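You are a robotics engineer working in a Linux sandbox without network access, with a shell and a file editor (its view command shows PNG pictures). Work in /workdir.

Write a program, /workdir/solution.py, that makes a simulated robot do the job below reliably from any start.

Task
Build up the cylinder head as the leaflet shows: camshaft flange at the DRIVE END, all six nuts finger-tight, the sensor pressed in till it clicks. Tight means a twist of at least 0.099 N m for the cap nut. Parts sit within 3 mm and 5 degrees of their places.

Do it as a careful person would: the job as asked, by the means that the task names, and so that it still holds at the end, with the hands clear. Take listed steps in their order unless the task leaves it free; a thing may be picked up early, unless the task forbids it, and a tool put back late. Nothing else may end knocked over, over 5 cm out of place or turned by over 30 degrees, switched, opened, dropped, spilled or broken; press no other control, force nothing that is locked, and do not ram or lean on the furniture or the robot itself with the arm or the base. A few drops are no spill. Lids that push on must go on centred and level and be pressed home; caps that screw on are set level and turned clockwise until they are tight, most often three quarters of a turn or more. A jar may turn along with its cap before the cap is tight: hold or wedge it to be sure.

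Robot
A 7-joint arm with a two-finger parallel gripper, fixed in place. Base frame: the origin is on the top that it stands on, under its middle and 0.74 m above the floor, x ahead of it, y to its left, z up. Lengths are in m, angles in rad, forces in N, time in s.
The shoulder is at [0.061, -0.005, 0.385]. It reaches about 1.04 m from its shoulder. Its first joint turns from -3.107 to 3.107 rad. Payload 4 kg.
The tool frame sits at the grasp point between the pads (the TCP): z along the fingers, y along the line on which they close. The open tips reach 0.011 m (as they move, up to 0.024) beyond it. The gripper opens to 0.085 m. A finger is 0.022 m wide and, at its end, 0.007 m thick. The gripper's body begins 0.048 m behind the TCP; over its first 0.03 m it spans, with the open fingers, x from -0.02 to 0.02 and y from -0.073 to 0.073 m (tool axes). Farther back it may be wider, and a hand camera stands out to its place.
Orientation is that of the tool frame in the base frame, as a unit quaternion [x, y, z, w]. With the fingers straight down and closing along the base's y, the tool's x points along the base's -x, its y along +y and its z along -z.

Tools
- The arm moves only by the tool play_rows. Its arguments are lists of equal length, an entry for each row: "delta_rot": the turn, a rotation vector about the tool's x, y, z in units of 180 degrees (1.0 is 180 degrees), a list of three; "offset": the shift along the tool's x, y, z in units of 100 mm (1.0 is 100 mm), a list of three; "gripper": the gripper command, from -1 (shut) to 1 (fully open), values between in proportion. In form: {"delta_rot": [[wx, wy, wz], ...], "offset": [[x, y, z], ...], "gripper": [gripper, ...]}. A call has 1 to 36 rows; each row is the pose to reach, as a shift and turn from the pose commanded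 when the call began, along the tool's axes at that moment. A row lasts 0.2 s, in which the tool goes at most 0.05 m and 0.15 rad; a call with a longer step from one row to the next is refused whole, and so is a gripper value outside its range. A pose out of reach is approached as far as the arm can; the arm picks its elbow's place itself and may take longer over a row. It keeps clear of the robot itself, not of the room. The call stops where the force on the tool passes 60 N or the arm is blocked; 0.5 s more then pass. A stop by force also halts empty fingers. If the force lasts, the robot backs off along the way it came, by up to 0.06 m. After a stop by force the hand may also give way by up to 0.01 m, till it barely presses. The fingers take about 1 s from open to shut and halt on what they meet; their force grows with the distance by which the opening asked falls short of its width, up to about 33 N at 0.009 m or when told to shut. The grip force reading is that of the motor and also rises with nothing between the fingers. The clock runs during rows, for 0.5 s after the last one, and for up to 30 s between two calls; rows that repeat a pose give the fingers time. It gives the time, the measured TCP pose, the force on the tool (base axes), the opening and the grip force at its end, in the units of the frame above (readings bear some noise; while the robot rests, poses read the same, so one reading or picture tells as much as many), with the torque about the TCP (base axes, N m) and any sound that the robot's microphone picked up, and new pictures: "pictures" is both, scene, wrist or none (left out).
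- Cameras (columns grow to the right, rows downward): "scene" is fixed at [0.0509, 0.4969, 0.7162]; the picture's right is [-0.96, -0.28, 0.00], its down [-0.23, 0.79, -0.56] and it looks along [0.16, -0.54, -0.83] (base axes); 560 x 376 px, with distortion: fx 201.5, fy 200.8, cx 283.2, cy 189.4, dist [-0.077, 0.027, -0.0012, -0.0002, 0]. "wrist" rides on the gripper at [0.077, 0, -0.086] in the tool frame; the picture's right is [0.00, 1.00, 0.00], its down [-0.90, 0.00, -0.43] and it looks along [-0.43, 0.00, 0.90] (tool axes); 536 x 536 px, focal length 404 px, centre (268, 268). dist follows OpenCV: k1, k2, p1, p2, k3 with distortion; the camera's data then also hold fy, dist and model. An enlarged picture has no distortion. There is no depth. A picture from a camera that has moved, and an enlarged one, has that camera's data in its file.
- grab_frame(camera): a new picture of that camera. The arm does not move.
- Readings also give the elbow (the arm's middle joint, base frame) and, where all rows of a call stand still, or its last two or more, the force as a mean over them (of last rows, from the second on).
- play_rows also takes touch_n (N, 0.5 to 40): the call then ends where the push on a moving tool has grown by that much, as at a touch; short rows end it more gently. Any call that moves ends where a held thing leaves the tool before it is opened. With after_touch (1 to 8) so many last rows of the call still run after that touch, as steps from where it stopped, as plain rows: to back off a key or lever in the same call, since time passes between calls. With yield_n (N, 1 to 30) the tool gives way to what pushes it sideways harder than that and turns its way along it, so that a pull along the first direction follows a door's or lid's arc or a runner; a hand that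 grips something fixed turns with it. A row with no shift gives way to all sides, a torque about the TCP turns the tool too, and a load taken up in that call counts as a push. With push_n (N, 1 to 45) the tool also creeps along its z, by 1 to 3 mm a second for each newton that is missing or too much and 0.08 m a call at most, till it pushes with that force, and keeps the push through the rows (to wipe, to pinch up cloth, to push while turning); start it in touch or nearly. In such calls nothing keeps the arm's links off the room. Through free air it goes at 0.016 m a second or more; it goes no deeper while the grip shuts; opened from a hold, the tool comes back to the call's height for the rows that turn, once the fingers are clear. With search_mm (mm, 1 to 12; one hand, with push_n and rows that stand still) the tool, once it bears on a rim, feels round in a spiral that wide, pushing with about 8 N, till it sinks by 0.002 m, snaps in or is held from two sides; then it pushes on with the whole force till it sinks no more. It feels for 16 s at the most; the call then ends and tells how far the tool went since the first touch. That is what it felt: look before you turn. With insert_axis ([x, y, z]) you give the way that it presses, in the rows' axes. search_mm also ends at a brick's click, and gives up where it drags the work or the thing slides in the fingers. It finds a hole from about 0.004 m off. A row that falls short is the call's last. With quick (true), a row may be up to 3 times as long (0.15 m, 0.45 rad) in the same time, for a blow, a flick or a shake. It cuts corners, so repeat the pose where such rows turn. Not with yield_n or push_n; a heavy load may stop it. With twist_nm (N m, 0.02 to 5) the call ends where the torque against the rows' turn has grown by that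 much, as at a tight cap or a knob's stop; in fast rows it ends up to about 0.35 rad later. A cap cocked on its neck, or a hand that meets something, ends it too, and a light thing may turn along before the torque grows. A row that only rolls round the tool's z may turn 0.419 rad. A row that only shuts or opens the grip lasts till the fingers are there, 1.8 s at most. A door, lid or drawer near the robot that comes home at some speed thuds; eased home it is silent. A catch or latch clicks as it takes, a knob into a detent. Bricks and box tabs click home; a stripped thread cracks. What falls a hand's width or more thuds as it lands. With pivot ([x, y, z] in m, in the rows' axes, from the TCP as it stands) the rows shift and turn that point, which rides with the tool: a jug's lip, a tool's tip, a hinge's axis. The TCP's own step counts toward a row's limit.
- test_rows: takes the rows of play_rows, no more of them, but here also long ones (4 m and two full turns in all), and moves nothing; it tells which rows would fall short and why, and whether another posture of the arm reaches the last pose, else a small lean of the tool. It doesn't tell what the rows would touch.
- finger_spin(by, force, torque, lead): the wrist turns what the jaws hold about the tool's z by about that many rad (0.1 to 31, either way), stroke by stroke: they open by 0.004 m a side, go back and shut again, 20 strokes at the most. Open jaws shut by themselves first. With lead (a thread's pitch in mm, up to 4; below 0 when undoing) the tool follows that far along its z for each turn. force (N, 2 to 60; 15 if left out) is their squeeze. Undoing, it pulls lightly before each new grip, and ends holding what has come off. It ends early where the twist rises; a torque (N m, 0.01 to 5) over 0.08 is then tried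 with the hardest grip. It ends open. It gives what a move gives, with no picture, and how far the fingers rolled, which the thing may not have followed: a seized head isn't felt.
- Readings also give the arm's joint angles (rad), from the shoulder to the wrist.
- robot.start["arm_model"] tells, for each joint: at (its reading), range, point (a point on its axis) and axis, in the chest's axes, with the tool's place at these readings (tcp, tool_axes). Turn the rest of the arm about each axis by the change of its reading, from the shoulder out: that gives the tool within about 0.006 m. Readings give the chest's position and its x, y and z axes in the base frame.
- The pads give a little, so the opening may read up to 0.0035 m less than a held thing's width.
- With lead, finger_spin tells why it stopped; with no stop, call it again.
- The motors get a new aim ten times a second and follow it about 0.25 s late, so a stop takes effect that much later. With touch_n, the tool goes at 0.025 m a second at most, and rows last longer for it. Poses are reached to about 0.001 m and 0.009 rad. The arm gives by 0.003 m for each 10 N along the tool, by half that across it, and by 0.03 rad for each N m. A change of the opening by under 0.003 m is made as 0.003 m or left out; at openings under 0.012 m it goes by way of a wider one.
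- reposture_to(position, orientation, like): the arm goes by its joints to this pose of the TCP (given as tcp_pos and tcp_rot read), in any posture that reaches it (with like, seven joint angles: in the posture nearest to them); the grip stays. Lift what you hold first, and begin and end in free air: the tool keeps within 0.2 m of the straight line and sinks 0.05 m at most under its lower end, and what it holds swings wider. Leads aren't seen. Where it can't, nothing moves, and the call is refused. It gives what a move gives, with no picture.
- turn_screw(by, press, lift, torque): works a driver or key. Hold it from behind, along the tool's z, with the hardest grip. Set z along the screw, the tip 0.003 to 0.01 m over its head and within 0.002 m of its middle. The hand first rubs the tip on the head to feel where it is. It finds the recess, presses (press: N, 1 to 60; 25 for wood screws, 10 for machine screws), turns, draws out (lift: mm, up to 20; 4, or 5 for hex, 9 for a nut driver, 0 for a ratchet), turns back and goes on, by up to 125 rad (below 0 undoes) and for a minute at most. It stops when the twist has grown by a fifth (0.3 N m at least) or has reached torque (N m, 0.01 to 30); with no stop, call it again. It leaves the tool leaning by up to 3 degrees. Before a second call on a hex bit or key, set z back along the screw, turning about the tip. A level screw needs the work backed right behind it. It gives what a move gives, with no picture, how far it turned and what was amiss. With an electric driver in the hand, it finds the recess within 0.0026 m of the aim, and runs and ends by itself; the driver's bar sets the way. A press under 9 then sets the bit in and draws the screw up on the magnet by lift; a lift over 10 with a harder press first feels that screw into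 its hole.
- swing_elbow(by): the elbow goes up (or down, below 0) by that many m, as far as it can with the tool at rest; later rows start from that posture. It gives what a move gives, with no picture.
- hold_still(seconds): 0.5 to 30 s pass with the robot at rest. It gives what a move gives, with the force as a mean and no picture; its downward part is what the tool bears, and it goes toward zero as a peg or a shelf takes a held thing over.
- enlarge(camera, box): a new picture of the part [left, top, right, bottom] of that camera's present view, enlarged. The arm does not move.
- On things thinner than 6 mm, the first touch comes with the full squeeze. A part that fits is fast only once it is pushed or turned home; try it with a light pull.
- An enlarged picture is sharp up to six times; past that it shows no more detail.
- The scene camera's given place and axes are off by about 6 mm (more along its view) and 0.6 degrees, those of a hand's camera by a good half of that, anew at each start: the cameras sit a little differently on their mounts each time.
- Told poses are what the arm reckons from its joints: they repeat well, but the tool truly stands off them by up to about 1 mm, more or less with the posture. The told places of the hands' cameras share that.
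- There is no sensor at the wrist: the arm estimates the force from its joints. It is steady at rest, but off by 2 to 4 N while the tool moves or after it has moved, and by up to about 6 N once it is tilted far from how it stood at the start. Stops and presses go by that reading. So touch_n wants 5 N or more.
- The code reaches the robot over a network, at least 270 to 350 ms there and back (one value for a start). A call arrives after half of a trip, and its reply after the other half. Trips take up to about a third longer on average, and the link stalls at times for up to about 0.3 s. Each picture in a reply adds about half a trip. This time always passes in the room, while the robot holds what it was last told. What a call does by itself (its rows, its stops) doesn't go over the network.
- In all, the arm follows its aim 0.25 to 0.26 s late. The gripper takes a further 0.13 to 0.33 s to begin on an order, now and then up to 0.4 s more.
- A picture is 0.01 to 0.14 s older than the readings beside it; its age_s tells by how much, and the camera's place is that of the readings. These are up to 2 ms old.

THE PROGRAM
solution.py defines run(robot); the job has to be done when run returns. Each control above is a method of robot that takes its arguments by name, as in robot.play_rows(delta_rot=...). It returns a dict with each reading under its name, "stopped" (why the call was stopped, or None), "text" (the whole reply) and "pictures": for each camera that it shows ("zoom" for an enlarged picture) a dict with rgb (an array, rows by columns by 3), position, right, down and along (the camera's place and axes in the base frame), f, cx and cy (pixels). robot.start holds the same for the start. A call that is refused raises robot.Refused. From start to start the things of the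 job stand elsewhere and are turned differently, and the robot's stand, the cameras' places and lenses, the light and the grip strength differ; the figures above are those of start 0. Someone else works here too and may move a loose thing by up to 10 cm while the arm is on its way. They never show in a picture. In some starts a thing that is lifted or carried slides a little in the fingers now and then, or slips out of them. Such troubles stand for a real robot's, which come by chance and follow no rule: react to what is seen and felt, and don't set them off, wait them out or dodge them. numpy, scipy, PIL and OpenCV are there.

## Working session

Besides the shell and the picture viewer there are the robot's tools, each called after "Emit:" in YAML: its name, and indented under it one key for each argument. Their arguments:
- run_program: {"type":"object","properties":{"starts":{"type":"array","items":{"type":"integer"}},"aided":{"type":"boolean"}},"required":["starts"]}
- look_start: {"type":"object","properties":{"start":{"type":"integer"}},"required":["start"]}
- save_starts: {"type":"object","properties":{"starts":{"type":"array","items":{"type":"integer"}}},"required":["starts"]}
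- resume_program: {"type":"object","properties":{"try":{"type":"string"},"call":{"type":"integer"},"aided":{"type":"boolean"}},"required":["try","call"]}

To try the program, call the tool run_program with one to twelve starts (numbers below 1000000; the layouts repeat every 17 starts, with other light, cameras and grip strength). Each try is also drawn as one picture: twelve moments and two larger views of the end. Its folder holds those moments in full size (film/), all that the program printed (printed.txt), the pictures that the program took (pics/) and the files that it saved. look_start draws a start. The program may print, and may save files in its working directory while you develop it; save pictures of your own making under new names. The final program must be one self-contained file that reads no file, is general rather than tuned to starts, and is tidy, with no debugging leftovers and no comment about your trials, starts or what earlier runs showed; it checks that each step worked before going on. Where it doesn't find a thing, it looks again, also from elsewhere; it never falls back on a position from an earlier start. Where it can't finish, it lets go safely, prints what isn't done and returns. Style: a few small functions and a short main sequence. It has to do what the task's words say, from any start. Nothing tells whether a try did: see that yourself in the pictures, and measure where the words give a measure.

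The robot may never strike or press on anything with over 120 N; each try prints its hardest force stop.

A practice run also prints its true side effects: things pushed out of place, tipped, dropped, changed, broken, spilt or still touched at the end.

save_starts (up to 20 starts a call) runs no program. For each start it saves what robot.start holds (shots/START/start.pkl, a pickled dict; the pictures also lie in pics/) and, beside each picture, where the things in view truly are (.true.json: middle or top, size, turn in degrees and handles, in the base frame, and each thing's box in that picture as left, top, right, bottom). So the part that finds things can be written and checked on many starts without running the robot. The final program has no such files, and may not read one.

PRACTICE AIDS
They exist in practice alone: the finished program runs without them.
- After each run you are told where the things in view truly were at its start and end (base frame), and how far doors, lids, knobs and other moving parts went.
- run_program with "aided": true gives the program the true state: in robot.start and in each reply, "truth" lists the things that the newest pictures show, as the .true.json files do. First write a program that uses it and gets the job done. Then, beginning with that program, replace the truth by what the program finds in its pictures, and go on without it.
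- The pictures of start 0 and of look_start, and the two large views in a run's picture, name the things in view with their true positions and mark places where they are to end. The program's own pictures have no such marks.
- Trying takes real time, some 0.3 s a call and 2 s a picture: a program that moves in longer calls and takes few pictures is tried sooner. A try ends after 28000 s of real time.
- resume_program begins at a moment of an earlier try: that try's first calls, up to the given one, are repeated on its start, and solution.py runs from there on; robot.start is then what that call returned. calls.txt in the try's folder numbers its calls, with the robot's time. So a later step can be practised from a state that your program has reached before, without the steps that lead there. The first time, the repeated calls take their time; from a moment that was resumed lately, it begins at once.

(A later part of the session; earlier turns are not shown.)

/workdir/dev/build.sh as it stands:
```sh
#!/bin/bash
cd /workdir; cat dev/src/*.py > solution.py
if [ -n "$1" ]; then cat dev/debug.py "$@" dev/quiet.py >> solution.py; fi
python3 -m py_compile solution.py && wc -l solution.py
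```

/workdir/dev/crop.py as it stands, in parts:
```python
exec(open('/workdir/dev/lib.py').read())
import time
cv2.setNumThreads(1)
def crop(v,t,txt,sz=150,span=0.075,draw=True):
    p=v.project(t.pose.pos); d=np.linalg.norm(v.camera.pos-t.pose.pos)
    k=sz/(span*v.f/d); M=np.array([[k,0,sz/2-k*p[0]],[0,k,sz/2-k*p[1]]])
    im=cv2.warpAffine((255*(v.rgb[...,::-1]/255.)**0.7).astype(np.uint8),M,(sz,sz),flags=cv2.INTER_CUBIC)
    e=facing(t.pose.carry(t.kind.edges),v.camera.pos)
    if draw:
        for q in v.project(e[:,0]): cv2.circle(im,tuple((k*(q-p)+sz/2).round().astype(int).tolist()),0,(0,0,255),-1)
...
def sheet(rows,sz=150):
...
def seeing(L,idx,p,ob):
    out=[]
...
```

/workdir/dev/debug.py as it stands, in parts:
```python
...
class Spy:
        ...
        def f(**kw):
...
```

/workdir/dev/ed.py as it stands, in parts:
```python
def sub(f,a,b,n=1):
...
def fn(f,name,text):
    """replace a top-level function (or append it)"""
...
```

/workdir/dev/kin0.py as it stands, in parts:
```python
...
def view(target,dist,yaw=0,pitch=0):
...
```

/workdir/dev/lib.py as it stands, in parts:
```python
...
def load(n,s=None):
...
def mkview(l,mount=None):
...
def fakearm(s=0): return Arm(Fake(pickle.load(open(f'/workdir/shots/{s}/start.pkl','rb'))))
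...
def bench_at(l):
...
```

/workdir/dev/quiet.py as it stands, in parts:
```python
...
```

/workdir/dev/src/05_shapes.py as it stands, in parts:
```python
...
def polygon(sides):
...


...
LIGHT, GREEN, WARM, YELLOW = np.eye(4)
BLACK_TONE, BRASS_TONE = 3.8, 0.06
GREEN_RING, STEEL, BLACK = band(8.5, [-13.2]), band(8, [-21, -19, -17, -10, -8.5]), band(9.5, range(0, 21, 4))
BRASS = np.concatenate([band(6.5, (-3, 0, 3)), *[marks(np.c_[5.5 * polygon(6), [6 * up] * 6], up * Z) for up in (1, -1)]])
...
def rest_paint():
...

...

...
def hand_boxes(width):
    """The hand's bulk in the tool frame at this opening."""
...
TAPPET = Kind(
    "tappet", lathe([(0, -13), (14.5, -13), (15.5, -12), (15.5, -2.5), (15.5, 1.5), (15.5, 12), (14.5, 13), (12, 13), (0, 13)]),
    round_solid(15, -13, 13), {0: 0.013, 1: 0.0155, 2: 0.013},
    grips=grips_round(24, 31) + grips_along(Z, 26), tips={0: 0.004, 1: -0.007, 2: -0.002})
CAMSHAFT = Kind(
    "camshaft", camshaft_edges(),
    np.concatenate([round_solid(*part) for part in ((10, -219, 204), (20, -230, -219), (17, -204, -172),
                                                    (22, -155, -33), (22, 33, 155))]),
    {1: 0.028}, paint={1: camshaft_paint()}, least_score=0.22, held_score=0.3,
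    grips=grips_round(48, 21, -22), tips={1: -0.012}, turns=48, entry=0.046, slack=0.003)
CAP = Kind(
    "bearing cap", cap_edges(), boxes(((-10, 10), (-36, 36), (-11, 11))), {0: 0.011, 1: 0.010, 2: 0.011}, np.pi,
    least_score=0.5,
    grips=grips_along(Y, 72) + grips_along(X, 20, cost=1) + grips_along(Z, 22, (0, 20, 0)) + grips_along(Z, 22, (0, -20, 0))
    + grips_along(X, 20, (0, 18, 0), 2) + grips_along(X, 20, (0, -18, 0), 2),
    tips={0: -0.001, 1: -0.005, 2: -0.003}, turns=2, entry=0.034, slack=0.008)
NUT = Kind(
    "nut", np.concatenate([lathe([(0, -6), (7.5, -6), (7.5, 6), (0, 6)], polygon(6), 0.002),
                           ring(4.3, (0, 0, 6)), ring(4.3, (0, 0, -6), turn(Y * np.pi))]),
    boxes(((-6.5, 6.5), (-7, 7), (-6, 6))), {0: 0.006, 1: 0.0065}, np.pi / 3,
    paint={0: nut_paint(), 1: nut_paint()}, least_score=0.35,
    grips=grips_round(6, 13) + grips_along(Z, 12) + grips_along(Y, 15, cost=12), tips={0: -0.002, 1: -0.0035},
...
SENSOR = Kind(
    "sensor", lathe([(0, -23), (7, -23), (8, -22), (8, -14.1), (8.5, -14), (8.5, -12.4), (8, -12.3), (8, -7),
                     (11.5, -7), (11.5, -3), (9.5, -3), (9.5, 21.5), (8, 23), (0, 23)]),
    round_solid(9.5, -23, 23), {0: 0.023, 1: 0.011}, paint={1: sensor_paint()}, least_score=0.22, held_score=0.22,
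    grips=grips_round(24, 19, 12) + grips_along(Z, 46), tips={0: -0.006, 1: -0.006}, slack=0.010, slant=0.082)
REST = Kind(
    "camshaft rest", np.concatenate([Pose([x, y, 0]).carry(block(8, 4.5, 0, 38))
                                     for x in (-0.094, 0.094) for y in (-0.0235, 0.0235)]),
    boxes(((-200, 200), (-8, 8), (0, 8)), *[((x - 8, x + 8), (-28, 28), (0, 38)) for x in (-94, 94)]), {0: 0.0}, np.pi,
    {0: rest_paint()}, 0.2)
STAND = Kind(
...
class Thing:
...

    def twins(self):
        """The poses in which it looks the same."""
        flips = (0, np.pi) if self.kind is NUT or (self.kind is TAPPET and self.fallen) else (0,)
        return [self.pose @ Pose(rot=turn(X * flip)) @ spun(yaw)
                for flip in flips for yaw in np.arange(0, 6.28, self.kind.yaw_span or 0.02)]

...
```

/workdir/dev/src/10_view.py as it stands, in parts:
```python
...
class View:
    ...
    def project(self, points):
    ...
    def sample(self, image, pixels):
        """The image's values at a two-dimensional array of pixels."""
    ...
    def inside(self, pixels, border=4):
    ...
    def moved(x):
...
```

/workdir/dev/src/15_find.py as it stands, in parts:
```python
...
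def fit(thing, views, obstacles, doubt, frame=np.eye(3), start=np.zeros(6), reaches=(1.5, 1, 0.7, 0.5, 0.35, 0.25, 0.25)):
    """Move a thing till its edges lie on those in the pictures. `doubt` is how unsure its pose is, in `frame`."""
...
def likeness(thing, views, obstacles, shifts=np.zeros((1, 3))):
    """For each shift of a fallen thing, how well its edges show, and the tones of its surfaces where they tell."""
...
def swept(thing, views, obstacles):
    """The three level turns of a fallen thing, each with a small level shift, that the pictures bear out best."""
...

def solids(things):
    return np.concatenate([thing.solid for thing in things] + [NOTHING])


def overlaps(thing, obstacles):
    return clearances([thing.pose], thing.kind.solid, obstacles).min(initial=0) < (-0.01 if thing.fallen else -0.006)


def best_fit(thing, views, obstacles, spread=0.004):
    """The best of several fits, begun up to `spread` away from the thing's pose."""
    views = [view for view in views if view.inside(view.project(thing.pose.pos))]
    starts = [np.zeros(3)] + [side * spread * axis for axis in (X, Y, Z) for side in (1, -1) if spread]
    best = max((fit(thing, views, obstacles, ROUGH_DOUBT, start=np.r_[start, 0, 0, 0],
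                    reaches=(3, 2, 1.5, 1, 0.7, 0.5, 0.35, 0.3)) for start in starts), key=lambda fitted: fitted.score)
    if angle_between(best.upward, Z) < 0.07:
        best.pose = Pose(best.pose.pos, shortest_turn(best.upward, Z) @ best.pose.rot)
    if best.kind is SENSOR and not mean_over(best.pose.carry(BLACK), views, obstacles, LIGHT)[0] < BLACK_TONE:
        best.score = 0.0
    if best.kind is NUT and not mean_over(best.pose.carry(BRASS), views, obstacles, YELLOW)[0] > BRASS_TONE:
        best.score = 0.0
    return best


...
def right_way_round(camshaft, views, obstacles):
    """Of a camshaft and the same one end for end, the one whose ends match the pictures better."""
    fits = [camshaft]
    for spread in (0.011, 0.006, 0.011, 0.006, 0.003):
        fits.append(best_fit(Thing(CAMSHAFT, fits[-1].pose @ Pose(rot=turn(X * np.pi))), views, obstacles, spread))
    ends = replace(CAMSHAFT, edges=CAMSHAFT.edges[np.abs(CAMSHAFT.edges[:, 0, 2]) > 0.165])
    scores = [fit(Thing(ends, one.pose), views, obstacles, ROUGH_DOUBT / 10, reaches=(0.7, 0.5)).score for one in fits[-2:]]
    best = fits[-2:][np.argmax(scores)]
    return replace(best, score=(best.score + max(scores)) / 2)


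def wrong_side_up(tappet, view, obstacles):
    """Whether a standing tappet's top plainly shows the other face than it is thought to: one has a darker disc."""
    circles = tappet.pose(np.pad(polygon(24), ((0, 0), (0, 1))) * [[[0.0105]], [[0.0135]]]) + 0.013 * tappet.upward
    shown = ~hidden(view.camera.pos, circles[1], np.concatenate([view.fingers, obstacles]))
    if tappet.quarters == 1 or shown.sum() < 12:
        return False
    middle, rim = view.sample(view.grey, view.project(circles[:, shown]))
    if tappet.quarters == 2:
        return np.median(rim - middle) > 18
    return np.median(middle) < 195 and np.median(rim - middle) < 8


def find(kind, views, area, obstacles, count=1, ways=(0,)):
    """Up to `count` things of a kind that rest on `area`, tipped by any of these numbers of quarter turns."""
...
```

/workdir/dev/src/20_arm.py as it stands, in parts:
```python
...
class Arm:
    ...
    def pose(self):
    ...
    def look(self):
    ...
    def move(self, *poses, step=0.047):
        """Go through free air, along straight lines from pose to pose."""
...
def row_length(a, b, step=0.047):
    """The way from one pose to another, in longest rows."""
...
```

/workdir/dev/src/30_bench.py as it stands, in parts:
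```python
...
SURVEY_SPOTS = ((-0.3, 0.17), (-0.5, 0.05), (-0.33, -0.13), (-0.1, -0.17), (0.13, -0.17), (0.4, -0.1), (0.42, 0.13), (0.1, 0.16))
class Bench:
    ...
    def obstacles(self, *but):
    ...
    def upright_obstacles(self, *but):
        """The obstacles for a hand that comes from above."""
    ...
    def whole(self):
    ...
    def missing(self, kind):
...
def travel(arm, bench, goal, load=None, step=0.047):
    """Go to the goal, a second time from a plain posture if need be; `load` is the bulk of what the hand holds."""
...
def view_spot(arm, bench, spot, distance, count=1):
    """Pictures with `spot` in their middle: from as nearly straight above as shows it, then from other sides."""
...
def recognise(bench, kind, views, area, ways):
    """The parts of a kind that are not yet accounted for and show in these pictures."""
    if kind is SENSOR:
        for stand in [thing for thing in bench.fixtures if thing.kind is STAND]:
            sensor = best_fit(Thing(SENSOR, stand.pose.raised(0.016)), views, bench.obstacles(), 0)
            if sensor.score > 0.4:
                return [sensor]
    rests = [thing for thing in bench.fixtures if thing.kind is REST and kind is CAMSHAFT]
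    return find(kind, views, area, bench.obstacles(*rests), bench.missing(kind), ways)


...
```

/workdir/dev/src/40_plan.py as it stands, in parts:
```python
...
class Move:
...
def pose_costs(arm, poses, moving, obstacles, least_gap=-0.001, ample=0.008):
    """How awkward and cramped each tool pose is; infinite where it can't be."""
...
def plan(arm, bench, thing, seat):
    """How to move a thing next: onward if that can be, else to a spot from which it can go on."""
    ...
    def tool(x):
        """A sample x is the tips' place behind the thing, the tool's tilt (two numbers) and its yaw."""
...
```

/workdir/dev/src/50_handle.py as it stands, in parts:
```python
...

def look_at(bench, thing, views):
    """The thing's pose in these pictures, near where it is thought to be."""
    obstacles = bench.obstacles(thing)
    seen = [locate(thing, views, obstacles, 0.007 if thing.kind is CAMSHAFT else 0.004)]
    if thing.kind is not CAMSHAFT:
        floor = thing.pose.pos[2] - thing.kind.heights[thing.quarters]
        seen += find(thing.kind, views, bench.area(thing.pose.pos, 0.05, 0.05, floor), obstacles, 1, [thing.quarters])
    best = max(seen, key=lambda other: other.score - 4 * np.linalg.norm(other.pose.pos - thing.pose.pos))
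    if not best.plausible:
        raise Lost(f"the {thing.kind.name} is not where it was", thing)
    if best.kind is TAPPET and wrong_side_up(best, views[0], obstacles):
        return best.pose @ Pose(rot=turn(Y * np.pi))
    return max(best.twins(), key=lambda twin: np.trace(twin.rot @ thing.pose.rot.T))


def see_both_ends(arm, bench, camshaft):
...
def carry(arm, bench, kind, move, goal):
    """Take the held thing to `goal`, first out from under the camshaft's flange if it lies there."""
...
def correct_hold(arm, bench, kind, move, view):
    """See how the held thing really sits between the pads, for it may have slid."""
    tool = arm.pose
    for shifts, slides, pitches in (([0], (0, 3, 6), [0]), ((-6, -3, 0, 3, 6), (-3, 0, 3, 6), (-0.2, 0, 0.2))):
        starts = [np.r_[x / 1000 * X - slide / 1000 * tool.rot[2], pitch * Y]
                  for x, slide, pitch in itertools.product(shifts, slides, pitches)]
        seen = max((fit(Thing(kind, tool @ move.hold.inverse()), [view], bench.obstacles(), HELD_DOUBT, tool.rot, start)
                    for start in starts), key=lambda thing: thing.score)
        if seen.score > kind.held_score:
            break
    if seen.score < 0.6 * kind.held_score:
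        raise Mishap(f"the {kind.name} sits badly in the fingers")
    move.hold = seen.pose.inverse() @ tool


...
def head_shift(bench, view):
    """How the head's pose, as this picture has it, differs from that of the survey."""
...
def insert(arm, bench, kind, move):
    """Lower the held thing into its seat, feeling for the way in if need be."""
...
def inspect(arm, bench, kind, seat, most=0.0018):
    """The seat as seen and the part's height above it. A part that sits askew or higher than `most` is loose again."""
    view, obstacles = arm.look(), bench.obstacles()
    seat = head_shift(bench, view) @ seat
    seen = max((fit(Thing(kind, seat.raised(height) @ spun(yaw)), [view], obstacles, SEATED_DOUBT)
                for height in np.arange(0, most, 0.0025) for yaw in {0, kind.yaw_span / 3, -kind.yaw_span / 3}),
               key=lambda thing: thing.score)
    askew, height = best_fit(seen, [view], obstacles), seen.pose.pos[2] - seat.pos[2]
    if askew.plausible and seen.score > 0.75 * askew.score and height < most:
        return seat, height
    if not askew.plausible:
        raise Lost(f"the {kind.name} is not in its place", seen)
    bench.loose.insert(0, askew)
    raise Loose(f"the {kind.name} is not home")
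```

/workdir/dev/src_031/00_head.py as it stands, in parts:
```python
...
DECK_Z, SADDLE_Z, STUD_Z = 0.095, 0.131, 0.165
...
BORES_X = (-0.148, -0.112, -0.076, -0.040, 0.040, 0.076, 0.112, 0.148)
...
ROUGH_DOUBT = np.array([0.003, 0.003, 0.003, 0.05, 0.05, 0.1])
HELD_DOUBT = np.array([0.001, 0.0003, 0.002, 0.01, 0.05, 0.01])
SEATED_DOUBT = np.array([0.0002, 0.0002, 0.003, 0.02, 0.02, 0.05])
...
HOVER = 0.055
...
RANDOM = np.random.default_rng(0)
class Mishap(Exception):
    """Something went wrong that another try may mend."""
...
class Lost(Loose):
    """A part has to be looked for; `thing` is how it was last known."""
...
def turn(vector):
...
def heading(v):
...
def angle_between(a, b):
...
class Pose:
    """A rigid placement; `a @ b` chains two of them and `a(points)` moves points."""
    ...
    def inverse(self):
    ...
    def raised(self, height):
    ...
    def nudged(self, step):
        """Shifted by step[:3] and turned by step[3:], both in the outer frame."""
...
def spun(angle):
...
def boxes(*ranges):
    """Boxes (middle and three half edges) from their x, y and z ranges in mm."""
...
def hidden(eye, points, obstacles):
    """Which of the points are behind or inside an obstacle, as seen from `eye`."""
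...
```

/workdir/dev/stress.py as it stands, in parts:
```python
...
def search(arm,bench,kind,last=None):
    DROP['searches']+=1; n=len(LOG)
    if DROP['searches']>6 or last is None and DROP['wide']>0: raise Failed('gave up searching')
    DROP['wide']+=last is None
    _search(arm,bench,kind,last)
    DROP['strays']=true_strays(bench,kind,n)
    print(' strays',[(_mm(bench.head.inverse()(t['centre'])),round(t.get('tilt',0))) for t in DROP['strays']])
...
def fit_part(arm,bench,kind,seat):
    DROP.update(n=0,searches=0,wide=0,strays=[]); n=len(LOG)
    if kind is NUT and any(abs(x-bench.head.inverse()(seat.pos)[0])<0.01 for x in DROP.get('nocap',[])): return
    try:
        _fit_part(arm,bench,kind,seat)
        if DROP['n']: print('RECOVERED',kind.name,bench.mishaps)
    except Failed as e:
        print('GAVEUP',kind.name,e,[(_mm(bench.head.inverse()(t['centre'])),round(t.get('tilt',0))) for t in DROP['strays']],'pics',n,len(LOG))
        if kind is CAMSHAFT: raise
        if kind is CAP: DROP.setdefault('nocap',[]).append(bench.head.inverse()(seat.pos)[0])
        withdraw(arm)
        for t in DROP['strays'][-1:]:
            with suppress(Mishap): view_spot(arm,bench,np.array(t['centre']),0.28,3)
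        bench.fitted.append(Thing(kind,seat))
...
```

View /workdir/dev/a.png

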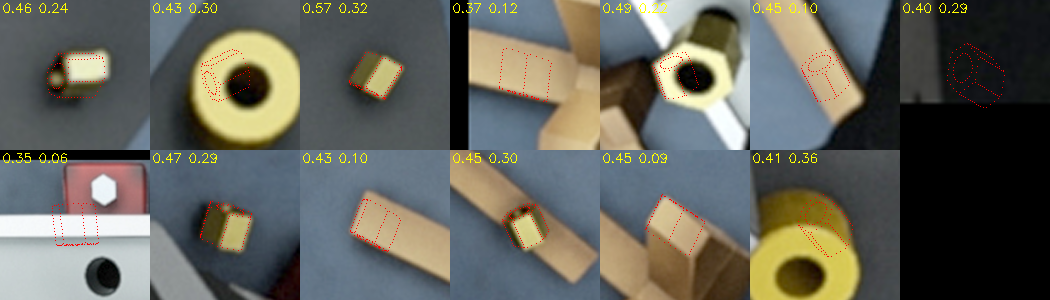

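```bash
cd /workdir && cat > /tmp/e.py <<'E'
exec(open('/workdir/dev/ed.py').read())
sub('05','BLACK_TONE, BRASS_TONE = 3.8, 0.06\n','BLACK_TONE, BRASS_TONES = 3.8, {0: 0.06, 1: 0.15}\n')
sub('15','YELLOW)[0] > BRASS_TONE:','YELLOW)[0] > BRASS_TONES[best.quarters]:')
sub('15','''.min(initial=0) < (-0.01 if thing.fallen else -0.006)''','''.min(initial=0) < (-0.01 if thing.kind is SENSOR else -0.006)''')
sub('05','''    boxes(((-200, 200), (-8, 8), (0, 8)), *[((x - 8, x + 8), (-28, 28), (0, 38)) for x in (-94, 94)]), {0: 0.0}, np.pi,
    {0: rest_paint()}, 0.2)''','''    boxes(((-200, 200), (-8, 8), (0, 8)), *[((x - 8, x + 8), y, z) for x in (-94, 94) for y, z in (
        ((-28, 28), (0, 22)), ((-28, -16), (22, 38)), ((16, 28), (22, 38)))]),
    {0: 0.0}, np.pi, {0: rest_paint()}, 0.2)''')
fn('15','locate','''
def tumbled(thing, views, obstacles):
    """The best fit of a thing that may lean any way, from random starts that narrow down."""
    for spread in (1, 1, 0.7, 0.7, 0.4):
        steps = RANDOM.normal(0, spread, (10, 6)) * np.repeat([0.003, 0.25], 3)
        thing = likeliest([thing] + [best_fit(Thing(thing.kind, thing.pose.nudged(step)), views, obstacles, 0) for step in steps])
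    return thing


def locate(thing, views, obstacles, spread):
    """The thing as the pictures show it near its supposed pose; one that has fallen over may point any way."""
    kind, views = thing.kind, [view for view in views if view.inside(view.project(thing.pose.pos))]
    if thing.fallen:
        starts = swept(thing, views, obstacles)
        fits = [best_fit(start, views, obstacles, 0) for start in [thing, *starts]]
        if kind in (TAPPET, SENSOR):
            fits = starts + [replace(one, score=likeness(one, views, obstacles)[0]) for one in fits]
        if kind is TAPPET:
            fits.append(best_fit(Thing(TAPPET, Pose(starts[0].pose.pos - 0.0025 * Z)), views, obstacles))
    else:
        yaws = (0, np.pi / 9, -np.pi / 9) if kind is NUT else (0,)
        fits = [best_fit(Thing(kind, thing.pose @ spun(yaw)), views, obstacles, spread) for yaw in yaws]
    best = likeliest(fits)
    return tumbled(best, views, obstacles) if kind is CAP and 0.32 < best.score < 0.58 else best
''')
sub('15','def solids(things):','''def likeliest(things):
    return max(things, key=lambda thing: thing.score)


def solids(things):''')
sub('15','''    best = max((fit(thing, views, obstacles, ROUGH_DOUBT, start=np.r_[start, 0, 0, 0],
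                    reaches=(3, 2, 1.5, 1, 0.7, 0.5, 0.35, 0.3)) for start in starts), key=lambda fitted: fitted.score)''','''    best = likeliest(fit(thing, views, obstacles, ROUGH_DOUBT, start=np.r_[start, 0, 0, 0],
                         reaches=(3, 2, 1.5, 1, 0.7, 0.5, 0.35, 0.3)) for start in starts)''')
sub('50','''        seen = max((fit(Thing(kind, tool @ move.hold.inverse()), [view], bench.obstacles(), HELD_DOUBT, tool.rot, start)
                    for start in starts), key=lambda thing: thing.score)''','''        seen = likeliest(fit(Thing(kind, tool @ move.hold.inverse()), [view], bench.obstacles(), HELD_DOUBT, tool.rot, start)
                         for start in starts)''')
sub('50','''    seen = max((fit(Thing(kind, seat.raised(height) @ spun(yaw)), [view], obstacles, SEATED_DOUBT)
                for height in np.arange(0, most, 0.0025) for yaw in {0, kind.yaw_span / 3, -kind.yaw_span / 3}),
               key=lambda thing: thing.score)''','''    seen = likeliest(fit(Thing(kind, seat.raised(height) @ spun(yaw)), [view], obstacles, SEATED_DOUBT)
                     for height in np.arange(0, most, 0.0025) for yaw in {0, kind.yaw_span / 3, -kind.yaw_span / 3})''')
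fn('30','search','''
def strays(bench, kind, views, area):
    """Missing parts in any pose on `area` or on the head's deck; failing that, propped up on something."""
    ways = [0, 1] if kind is TAPPET else kind.heights
    level_tops = [area] if kind is CAMSHAFT else [area, bench.area(bench.head.pos, 0.205, 0.06, DECK_Z)]
    for tops in (level_tops, [Pose(z * Z).carry(top[None])[0] for top in level_tops for z in (0.007, 0.016)]):
        found = [thing for top in tops for thing in recognise(bench, kind, views, top, ways)]
        if found:
            break
    return found


def search(arm, bench, kind, last=None):
    """Look for a missing part: round the place where it was last known, and now and then over the whole bench."""
    if last and bench.mishaps % 4:
        near, size, distance = last.pose.pos * [1, 1, 0], *((0.35, 0.42) if kind is CAMSHAFT else (0.18, 0.34))
        away = np.sign(bench.head.inverse()(near)[1]) * bench.head.rot[:, 1]
        spots, area = near + [0.08 * bench.head.rot[:, 0], -0.08 * bench.head.rot[:, 0], 0.06 * away], bench.area(near, size, size)
    else:
        spots, area, distance = bench.head([[x, y, 0] for x, y in SURVEY_SPOTS]), bench.whole(), 0.42
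    views = [view for spot in spots for view in view_spot(arm, bench, spot, distance)]
    found = strays(bench, kind, views, area)
    if last and last.pose.pos[2] > DECK_Z - 0.01:
        found.append(locate(last, views, bench.obstacles(), 0.004))
    for thing in sorted(found, key=lambda thing: -thing.score):
        if bench.missing(kind) and thing.plausible and not overlaps(thing, solids(bench.loose)):
            bench.loose.insert(0, thing)
''')
E
python3 /tmp/e.py; cat > /tmp/a.py <<'E'
exec(open('/workdir/dev/crop.py').read())
L=load(31,36); p=np.array([0.418,0.273,0.028]); r=[]; arm=fakearm(2)
for idx in ((50,51,52),(56,57,58),range(62,70)):
    b=bench_at(L[idx[0]]); V=[mkview(L[i]) for i in idx]; H=b.head.inverse(); t0=time.time()
    F=strays(b,CAP,V,b.area(b.head([0,-0.132,0]),0.18,0.18) if len(V)==3 else b.whole())
    print(idx[0],f'{time.time()-t0:.0f}s',[((H(t.pose.pos)*1000).round().tolist(),t.quarters,round(np.degrees(angle_between(t.upward,Z))),round(float(t.score),2)) for t in F])
    for t in F[:1]:
        b.loose.insert(0,t); m=plan(arm,b,t,b.head@Pose([0,0,0.142])); print('   ',m.cost,m.width,m.final,(H@t.pose@m.hold).rot[:,2])
for s,idx in ((68,range(137,145)),(68,(93,94,95)),(68,(123,124,125,126)),(70,(138,139,140)),(70,(178,179,180))):
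    L=load(32,s); b=bench_at(L[idx[0]]); V=[mkview(L[i]) for i in idx]; H=b.head.inverse(); t0=time.time()
    F=strays(b,NUT,V,b.whole())
    print(s,idx[0],f'{time.time()-t0:.0f}s',[((H(t.pose.pos)*1000).round().tolist(),t.quarters,round(np.degrees(heading(t.pose.rot[:,2]))),round(float(t.score),2)) for t in F])
E
export OMP_NUM_THREADS=1 OPENBLAS_NUM_THREADS=1; python3 /tmp/a.py
```

```text
50 28s [([63.0, -143.0, 29.0], 1, 37, 0.62)]
    8.325095845480863 0.072 False [ 0.1324  0.583  -0.8016]
56 13s []
62 47s [([-162.0, 57.0, 118.0], 0, 20, 0.53)]
    24.922205317190173 0.02 True [-0.5925 -0.2624 -0.7616]
68 137 4s [([-418.0, -56.0, 8.0], 1, 127, 0.46)]
68 93 3s [([-418.0, -56.0, 9.0], 1, 135, 0.57)]
68 123 3s [([-117.0, -117.0, 8.0], 1, -105, 0.49), ([247.0, -53.0, 8.0], 1, -65, 0.4)]
70 138 4s [([-110.0, -84.0, 7.0], 1, -165, 0.47)]
70 178 3s [([-161.0, -160.0, 11.0], 1, -115, 0.45)]
```

```bash
cd /workdir && cat > /tmp/a.py <<'E'
exec(open('/workdir/dev/crop.py').read())
L=load(31,36); p=np.array([0.418,0.273,0.028]); r=[]; arm=fakearm(2)
_t=tumbled
def tumbled(t,V,ob):
    r=_t(t,V,ob); print('   tumble',(H(t.pose.pos)*1000).round().tolist(),t.quarters,round(float(t.score),2),'->',(H(r.pose.pos)*1000).round().tolist(),round(np.degrees(angle_between(r.upward,Z))),round(float(r.score),2),overlaps(r,ob)); return r
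for idx in ((56,57,58),range(62,70)):
    b=bench_at(L[idx[0]]); V=[mkview(L[i]) for i in idx]; H=b.head.inverse(); t0=time.time()
    F=strays(b,CAP,V,b.area(b.head([0,-0.132,0]),0.18,0.18) if len(V)==3 else b.whole())
    print(idx[0],f'{time.time()-t0:.0f}s',[((H(t.pose.pos)*1000).round().tolist(),t.quarters,round(np.degrees(angle_between(t.upward,Z))),round(float(t.score),2)) for t in F])
    print([(t.kind.name,(H(t.pose.pos)*1000).round().tolist()) for t in b.fixtures+b.loose if t.kind in (CAP,REST)])
E
export OMP_NUM_THREADS=1 OPENBLAS_NUM_THREADS=1; python3 /tmp/a.py
```

```text
   tumble [61.0, -150.0, 29.0] 1 0.41 -> [63.0, -144.0, 27.0] 29 0.56 True
56 15s []
[('camshaft rest', [-18.0, -134.0, -1.0]), ('bearing cap', [218.0, 105.0, 12.0])]
   tumble [165.0, 30.0, 106.0] 1 0.32 -> [165.0, 33.0, 108.0] 18 0.32 True
   tumble [-161.0, -113.0, 19.0] 1 0.33 -> [-163.0, -112.0, 16.0] 8 0.36 False
   tumble [65.0, -147.0, 30.0] 0 0.38 -> [64.0, -147.0, 33.0] 11 0.46 False
   tumble [58.0, -150.0, 31.0] 1 0.44 -> [58.0, -151.0, 33.0] 6 0.49 False
   tumble [65.0, -145.0, 28.0] 1 0.44 -> [65.0, -146.0, 27.0] 28 0.63 True
   tumble [-108.0, 59.0, 113.0] 0 0.37 -> [-109.0, 61.0, 111.0] 19 0.4 True
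   tumble [-161.0, 59.0, 113.0] 0 0.34 -> [-158.0, 63.0, 116.0] 18 0.43 False
   tumble [-108.0, 59.0, 113.0] 2 0.34 -> [-110.0, 56.0, 115.0] 24 0.44 False
62 53s []
[('camshaft rest', [-18.0, -134.0, -1.0])]
```

```bash
cd /workdir && cat > /tmp/e.py <<'E'
exec(open('/workdir/dev/ed.py').read())
sub('30','if thing.kind is REST and kind is CAMSHAFT]','if thing.kind is REST and kind in (CAMSHAFT, CAP)]')
E
python3 /tmp/e.py; export OMP_NUM_THREADS=1 OPENBLAS_NUM_THREADS=1; python3 /tmp/a.py | grep -v tumble; sed -n '484,505p' runs/032_start70/out.txt | grep -v "pic \|travel" | cut -c1-150; sed -n '805,835p' runs/032_start68/out.txt | grep -v "pic " | cut -c1-150 | sed 's/ j\[[^]]*\]//'
```

```text
56 7s [([59.0, -140.0, 14.0], 1, 22, 0.59)]
[('camshaft rest', [-18.0, -134.0, -1.0]), ('bearing cap', [218.0, 105.0, 12.0])]
62 58s [([65.0, -146.0, 27.0], 1, 26, 0.62), ([64.0, -146.0, 28.0], 1, 23, 0.59), ([-167.0, 56.0, 115.0], 0, 21, 0.6)]
[('camshaft rest', [-18.0, -134.0, -1.0])]
DROP tappet row 25/36 [65,100,151]
the tappet slipped out of the fingers; trying again
  [355] g<fit_part  n2 t806 H[64.7,99.8,206.2] L4 F[-1,-1,-1] w0.0 e-1 j[-0.0,0.5,-1.2] 
 find tappet:  q0 [52,148,14] ax[0,0,100] s0.48
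 find tappet: 
 locate tappet q0 [70,97,124] ax[-4,40,91] s0.08 d[1,3,2,3,-24,-7]
 strays []
 plan tappet q0 [52,148,14] ax[0,0,100] s0.48 c3 w31 True True
 locate tappet q0 [52,147,14] ax[0,0,100] s0.39 d[1,0,0,0,0,2]
 find tappet: 
the tappet is not where it was; trying again
  [364] g<fit_part  n2 t827 H[52.7,147.9,151.5] L0 F[-1,1,0] w47.3 e-14 j[1.0,0.5,1.3] 
  [365] raise_elbow<fit_part swing_elbow [1.1,0.5,-0.3,2.4,0.5,0.3,1.9] t829 H[52.4,148.1,151.1] L0 F[-1,0,0] w47.3 e-5 j[0.5,0.3,1.9] out of reach, a
  [569] g<feel touch_n=25 n1 t1242 H[-399.2,-15.9,39.3] L0 F[1,-1,0] w18.7 e1 
  [570] g<travel  n14 t1246 H[-432.8,-68.2,53.2] L0 F[1,-2,1] w18.7 e-4 
  [571] g<feel touch_n=6 n3 t1248 H[-434.4,-68.3,40.5] L0 F[1,-2,2] w18.7 e-4 stopped in row 3: the force on the tool changed by as muc
  [572] g<grip  n1 t1250 H[-434.3,-68.2,40.3] L0 F[1,-2,1] w29.3 e-4 mean force: [1.37, -2.03, 1.07]
  [573] g<move  n2 t1251 H[-433.9,-68.0,95.2] L0 F[1,-2,-1] w29.3 e-5 
  [574] g<travel  n6 t1254 H[-454.7,-63.6,190.7] L26 F[0,1,2] w85.0 e-12 
  [575] raise_elbow<travel swing_elbow [-1.1,0.8,-0.2,1.6,-0.3,1.1,2.4] t1256 H[-454.6,-64.0,190.5] L26 F[1,1,3] w85.0 e-3 out of reac
  [577] g<travel  n8 t1260 H[-363.4,-118.1,178.6] L11 F[0,-1,2] w85.0 e6 
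  [579] g<travel  n11 t1264 H[-443.8,-146.0,179.0] L12 F[-1,0,-1] w85.0 e10 
  [580] raise_elbow<travel swing_elbow [-0.4,0.8,0.3,1.4,-0.2,1.1,0.5] t1265 H[-443.7,-146.2,179.4] L12 F[0,-1,0] w85.0 e5 out of reac
 locate sensor q1 [-422,-70,23] ax[-92,37,-8] s0.39 d[-3,2,0,2,1,0]
 find sensor:  q1 [-425,-77,24] ax[-94,32,-8] s0.40
 plan sensor q1 [-425,-77,24] ax[-94,32,-8] s0.00 c18 w19 True False
  [582] g<travel  n16 t1275 H[-450.8,-68.2,92.6] L60 F[3,0,2] w35.1 e-9 
  [583] raise_elbow<travel swing_elbow [-1.3,1.3,-0.2,1.2,-0.5,1.5,2.6] t1277 H[-450.1,-67.6,93.0] L60 F[2,-1,2] w35.1 e-5 out of reac
 locate sensor q1 [-425,-77,24] ax[-94,32,-8] s0.36 d[0,0,0,2,6,1]
 find sensor:  q1 [-424,-76,24] ax[-92,38,-8] s0.38
  [585] g<move  n1 t1285 H[-449.9,-65.8,78.1] L60 F[3,0,2] w35.1 e-5 
  [586] g<feel touch_n=8 n4 t1287 H[-450.1,-66.0,37.7] L60 F[2,1,2] w35.1 e-5 
  [587] g<grip  n1 t1289 H[-451.7,-67.2,43.6] L60 F[2,1,12] w0.0 e-5 mean force: [1.84, 0.73, 4.86]
  [588] g<grip  n1 t1291 H[-451.8,-67.3,43.8] L60 F[2,1,1] w34.7 e-5 mean force: [2.44, 1.11, 1.11]
  [589] g<move  n2 t1292 H[-449.8,-66.4,93.9] L60 F[2,1,1] w34.7 e-6 
the sensor did not come up with the fingers; trying again
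  [590] g<fit_part  n2 t1294 H[-450.3,-66.2,148.1] L60 F[0,0,4] w34.7 e-6 
  [591] g<travel  n7 t1296 H[-376.9,-74.7,229.6] L25 F[1,1,2] w85.0 e-4 
  [593] g<travel  n19 t1301 H[-481.3,-53.2,228.2] L25 F[1,-2,1] w85.0 e2 
```

```bash
cd /workdir && sed -i 's/0.32 < best.score < 0.58/0.32 < best.score < 0.64/' dev/src/15_find.py; sed -n '486,578p' runs/032_start70/out.txt | grep "pic \|locate\|find\|plan\|seated" | cut -c1-100 | sed 's/ d\[.*//' | tr '\n' ';' | sed 's/  \[[0-9]*\] pic/ /g; s/view_spot//g' | fold -w 200
```

```text
  90 ;  91 ;  92 ; find tappet:  q0 [52,148,14] ax[0,0,100] s0.48; find tappet: ; locate tappet q0 [70,97,124] ax[-4,40,91] s0.08; plan tappet q0 [52,148,14] ax[0,0,100] s0.48 c3 w31 True True;  93 ap
proach; locate tappet q0 [52,147,14] ax[0,0,100] s0.39; find tappet: ;  94 ;  95 ;  96 ; find tappet:  q0 [53,148,15] ax[0,0,100] s0.51; find tappet:  q1 [-98,38,111] ax[-97,25,0] s0.42; plan tappet q
0 [53,148,15] ax[0,0,100] s0.51 c3 w31 True True;  97 approach; locate tappet q0 [53,148,13] ax[0,0,100] s0.47; find tappet:  q0 [53,148,14] ax[0,0,100] s0.48; plan tappet q2 [53,148,14] ax[0,0,-100] 
s0.51 c19 w31 True False;  98 approach; locate tappet q2 [53,149,14] ax[0,0,-100] s0.50; find tappet:  q2 [53,149,14] ax[0,0,-100] s0.50;  99 ;  100 ;  101 ; locate tappet q1 [-401,-152,19] ax[-46,89,
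-7] s0.49; find tappet:  q1 [-401,-151,19] ax[52,-85,0] s0.49; plan tappet q1 [-401,-152,19] ax[-46,89,-7] s0.00 c24 w31 True False;  102 approach; locate tappet q1 [-402,-152,19] ax[-45,89,-7] s0.49;
 find tappet:  q1 [-403,-151,19] ax[50,-86,0] s0.49; plan tappet q0 [-364,-150,19] ax[0,0,100] s0.00 c1 w31 True True;  103 approach; locate tappet q0 [-366,-149,18] ax[0,0,100] s0.63; find tappet:  q
0 [-366,-149,18] ax[0,0,100] s0.63;  104 insert;  105 inspect; seated tappet 0.2;
```

```bash
cd /workdir && cat > /tmp/a.py <<'E'
exec(open('/workdir/dev/crop.py').read())
L=load(32,70); b=bench_at(L[90]); H=b.head; r=[]
t=Thing(TAPPET,H@Pose([0.053,0.148,0.013]))
for i in (90,91,93,95,96,97,98):
    v=mkview(L[i]); r.append(crop(v,t,str(i),170,0.06,False))
    print(i,[round(float(best_fit(Thing(TAPPET,t.pose@Pose(rot=turn(X*a))),[v],b.obstacles()).score),2) for a in (0,np.pi)])
r2=[crop(mkview(L[i]),Thing(TAPPET,H@Pose([-0.366,-0.149,0.016])),str(i),170,0.06,False) for i in (103,)]+[crop(mkview(L[i]),Thing(TAPPET,H@Pose([-0.098,0.038,0.111])@Pose(rot=turn(Z*2.9)@turn(Y*np.pi/2))),str(i),170,0.08) for i in (94,95,96)]
sheet([r,r2],170)
E
export OMP_NUM_THREADS=1 OPENBLAS_NUM_THREADS=1; python3 /tmp/a.py
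```

```text
90 [0.49, 0.59]
91 [0.49, 0.61]
93 [0.39, 0.48]
95 [0.55, 0.72]
96 [0.61, 0.77]
97 [0.48, 0.58]
98 [0.42, 0.5]
```

View /workdir/dev/a.png

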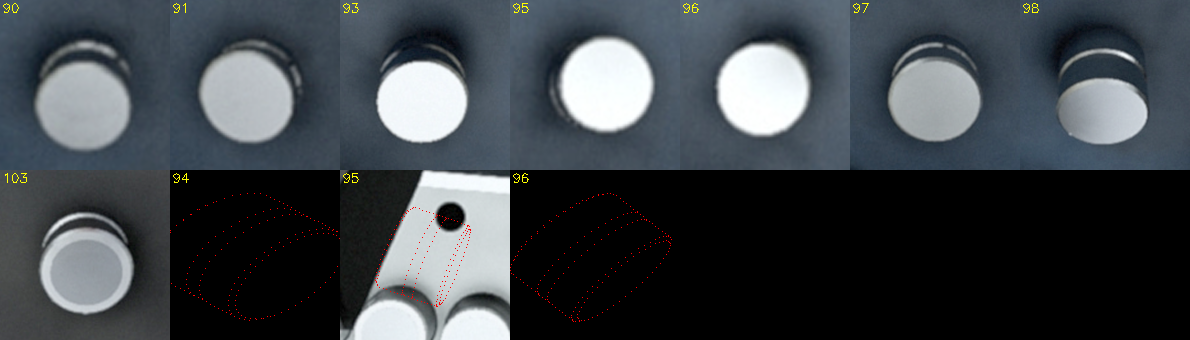

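```bash
cd /workdir && cat > /tmp/a.py <<'E'
exec(open('/workdir/dev/crop.py').read())
def face(t,v,ob):
    c=t.pose(np.pad(polygon(24),((0,0),(0,1)))*[[[0.0105]],[[0.0135]]])+0.013*Z
    sh=~hidden(v.camera.pos,c[1],np.concatenate([v.fingers,ob]))&v.inside(v.project(c[1]))
    if sh.sum()<12: return None
    m,r=v.sample(v.grey,v.project(c[:,sh])); return np.median(m),np.median(r-m)
S=[]
for run,s in [(31,s) for s in (50,65,36,66,38,39,40,42,46,62,67,35)]+[(30,s) for s in (19,18,30,33,49,43,45,48,37,24,34,44)]+[(32,68),(32,70)]:
    L=load(run,s); out=[]
    for k in range(8):
        best=[]
        for l in L[:-1]:
            if l['state'] and k<=len(l['state']['fitted'])<=8 and (len(l['state']['fitted'])>k or 'inspect' in l['tag']) and ('inspect' in l['tag'] or 'insert' in l['tag']):
                v=mkview(l); b=bench_at(l); t=Thing(TAPPET,b.head@Pose([BORES_X[k],0,0.092]))
                if not v.inside(v.project(t.pose.pos),40) or np.linalg.norm(v.camera.pos-t.pose.pos)>0.22: continue
                t.pose=head_shift(b,v)@t.pose; f=face(t,v,b.obstacles(*b.fitted))
                if f: best.append(f); S.append(f)
        out.append(int(max([f[1] for f in best],default=-1)))
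    print(s,out,flush=True)
S=np.array(S)
for lo,hi in ((0,100),(100,150),(150,180),(180,195),(195,210),(210,225),(225,240),(240,256)):
    d=S[(S[:,0]>=lo)&(S[:,0]<hi),1]; print(lo,hi,len(d),np.percentile(d,[0,2,10,50]).round() if len(d) else '')
E
export OMP_NUM_THREADS=1 OPENBLAS_NUM_THREADS=1; timeout 570 python3 /tmp/a.py
```

```text
50 [55, 59, 51, 45, 55, 52, 54, 44]
65 [57, 65, 62, 61, 59, 57, 59, 55]
36 [57, 57, 60, 57, 53, 61, 54, 35]
66 [62, 63, 62, 60, 62, 64, 52, 26]
38 [63, 59, 59, 65, 58, 62, 58, 46]
39 [55, 58, 54, 44, 54, 57, 58, 58]
40 [44, 47, 48, 45, 40, 55, 53, 28]
42 [56, 56, 58, 54, 54, 55, 60, 44]
46 [59, 60, 60, 49, 60, 57, 53, 38]
62 [61, 61, 57, 56, 50, 57, 63, 58]
67 [64, 65, 63, 62, 61, 62, 64, 49]
35 [58, 61, 61, 60, 61, 64, 61, 45]
19 [55, 62, 64, 58, 61, 64, 60, 41]
18 [54, 60, 60, 58, 61, 72, 46, 32]
30 [54, 57, 54, 55, 52, 65, 59, 46]
33 [58, 61, 62, 58, 57, 53, 64, 58]
49 [61, 59, 60, 59, 59, 63, 64, 49]
43 [58, 54, 59, 47, 55, 63, 60, 47]
45 [56, 55, 58, 47, 55, 53, 57, 53]
48 [55, 63, 63, 44, 57, 55, 54, 38]
37 [58, 55, 54, 44, 55, 53, 56, 55]
24 [55, 63, 62, 56, 54, 67, 55, 48]
34 [58, 60, 53, 59, 61, 50, 55, 42]
44 [57, 62, 63, 60, 54, 60, 62, 49]
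68 [45, 57, 56, 44, 54, 54, 53, 50]
70 [58, 59, 62, 53, 54, 63, 62, 39]
0 100 148 [-11.  -6.  -4.  -0.]
100 150 430 [-9. -6. -2. 53.]
150 180 106 [-9. -4.  3. 48.]
180 195 26 [-2. 13. 30. 44.]
195 210 13 [-27. -22.   2.  35.]
210 225 8 [28. 28. 28. 36.]
225 240 1 [27. 27. 27. 27.]
240 256 2 [1. 2. 2. 6.]
```

```bash
cd /workdir && cat > /tmp/e.py <<'E'
exec(open('/workdir/dev/ed.py').read())
fn('15','wrong_side_up','''
def disc_shows(tappet, views, obstacles):
    """Whether a standing tappet's top has the darker disc that belongs upward; None if glare hides it."""
    circles = tappet.pose(np.pad(polygon(24), ((0, 0), (0, 1))) * [[[0.0105]], [[0.0135]]]) + 0.013 * tappet.upward
    verdict = None
    for view in views:
        shown = ~hidden(view.camera.pos, circles[1], np.concatenate([view.fingers, obstacles]))
        if shown.sum() > 11:
            middle, rim = view.sample(view.grey, view.project(circles[:, shown]))
            if np.median(rim - middle) > 18:
                return True
            if np.median(middle) < 195 and np.median(rim - middle) < 8:
                verdict = False
    return verdict
''')
sub('05','''    def twins(self):''','''    def flipped(self):
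        return replace(self, pose=self.pose @ Pose(rot=turn(X * np.pi)))

    def twins(self):''')
sub('05','''        flips = (0, np.pi) if self.kind is NUT or (self.kind is TAPPET and self.fallen) else (0,)
        return [self.pose @ Pose(rot=turn(X * flip)) @ spun(yaw)
                for flip in flips for yaw in np.arange(0, 6.28, self.kind.yaw_span or 0.02)]''','''        both = [self, self.flipped()] if self.kind in (NUT, TAPPET) else [self]
        return [one.pose @ spun(yaw) for one in both for yaw in np.arange(0, 6.28, self.kind.yaw_span or 0.02)]''')
sub('05','"""The poses in which it looks the same."""','"""The poses in which it has the same outline."""')
sub('15','''fits.append(best_fit(Thing(CAMSHAFT, fits[-1].pose @ Pose(rot=turn(X * np.pi))), views, obstacles, spread))''','''fits.append(best_fit(fits[-1].flipped(), views, obstacles, spread))''')
fn('50','look_at','''
def look_at(bench, thing, views):
    """The thing's pose in these pictures, near where it is thought to be."""
    kind, obstacles = thing.kind, bench.obstacles(thing)
    seen = [locate(thing, views, obstacles, 0.007 if kind is CAMSHAFT else 0.004)]
    if kind is TAPPET and not thing.fallen:
        seen.append(locate(thing.flipped(), views, obstacles, 0.004))
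    if kind is not CAMSHAFT:
        floor = thing.pose.pos[2] - kind.heights[thing.quarters]
        seen += find(kind, views, bench.area(thing.pose.pos, 0.05, 0.05, floor), obstacles, 1, [thing.quarters])
    best = max(seen, key=lambda other: other.score - 4 * np.linalg.norm(other.pose.pos - thing.pose.pos))
    if not best.plausible:
        raise Lost(f"the {kind.name} is not where it was", thing)
    return max(best.twins(), key=lambda twin: np.trace(twin.rot @ thing.pose.rot.T))
''')
fn('50','approach','''
def see_face(arm, bench, tappet, views):
    """Settle which way up a standing tappet is, from other sides if need be; tells whether the hand has moved."""
    disc = disc_shows(tappet, views, bench.obstacles(tappet))
    glare = disc is None and len(views) == 1
    if glare:
        views += view_spot(arm, bench, tappet.pose.pos, 0.25, 3)
        disc = disc_shows(tappet, views, bench.obstacles(tappet))
    if disc == (tappet.quarters == 2):
        tappet.pose = tappet.flipped().pose
    return glare


def approach(arm, bench, thing, seat):
    """Bring the open hand over a thing, looking and planning anew till the plan fits what is seen."""
    views = view_spot(arm, bench, thing.pose.pos, 0.28, 3) if thing.fallen else []
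    if views:
        thing.pose = look_at(bench, thing, views)
    if thing.kind is CAMSHAFT:
        seen = see_both_ends(arm, bench, thing)
        if seen.score < 1.3 * CAMSHAFT.least_score:
            raise Lost("the camshaft is not where it was", thing)
        thing.pose = seen.pose
    for _ in range(5):
        move = plan(arm, bench, thing, seat)
        arm.opening = move.opening
        planned = thing.pose @ move.hold
        travel(arm, bench, planned.raised(HOVER))
        if move.width == 0:
            return move
        latest = views + [arm.look()]
        thing.pose = look_at(bench, thing, latest)
        if thing.kind is TAPPET and not thing.fallen and see_face(arm, bench, thing, latest):
            views = latest[1:]
            continue
        tool = thing.pose @ move.hold
        room = pose_costs(arm, [planned, tool], hand_boxes(move.opening), bench.upright_obstacles(thing))
        if row_length(planned, tool, 0.006) < 1 and room[1] < room[0] + 10:
            return move
    raise Mishap(f"the {thing.kind.name} shows differently at each look")
''')
E
python3 /tmp/e.py; python3 - <<'E'
p='/workdir/dev/stress.py'; s=open(p).read()
s=s.replace("        if DROP['n']: print('RECOVERED',kind.name,bench.mishaps)","        if kind is NUT: bench.fitted[-1].pose=seat.raised(0.0065)\n        if DROP['n']: print('RECOVERED',kind.name,bench.mishaps)")
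s=s.replace("if DROP['searches']>6 or last is None and DROP['wide']>0","if DROP['searches']>7 or last is None and DROP['wide']>0")
open(p,'w').write(s)
E
cat > /tmp/a.py <<'E'
exec(open('/workdir/dev/crop.py').read())
n=0;none=0
for run,s in [(31,s) for s in (50,65,36,66)]+[(32,70)]:
    L=load(run,s); out=[]
    for l in L[:-1]:
        if 'approach' in l['tag'] and len(l['state']['fitted'])<8:
            b=bench_at(l); t=[t for t in b.loose if t.kind is TAPPET][0]; v=mkview(l)
            if t.fallen: continue
            try: p=look_at(b,t,[v]); d=p.pos-t.pose.pos; t.pose=p; out.append(str(disc_shows(t,[v],b.obstacles(t)))[0])
            except Lost: out.append('L')
    print(s,''.join(out))
E
export OMP_NUM_THREADS=1 OPENBLAS_NUM_THREADS=1; python3 /tmp/a.py; dev/build.sh dev/stress.py
```

```text
50 TTTTTTTT
65 TTTTTTTT
36 TTTTTTTT
66 NTTTTTTTT
70 TTLTTTTTTTTTTTTNFFT
1898 solution.py
```

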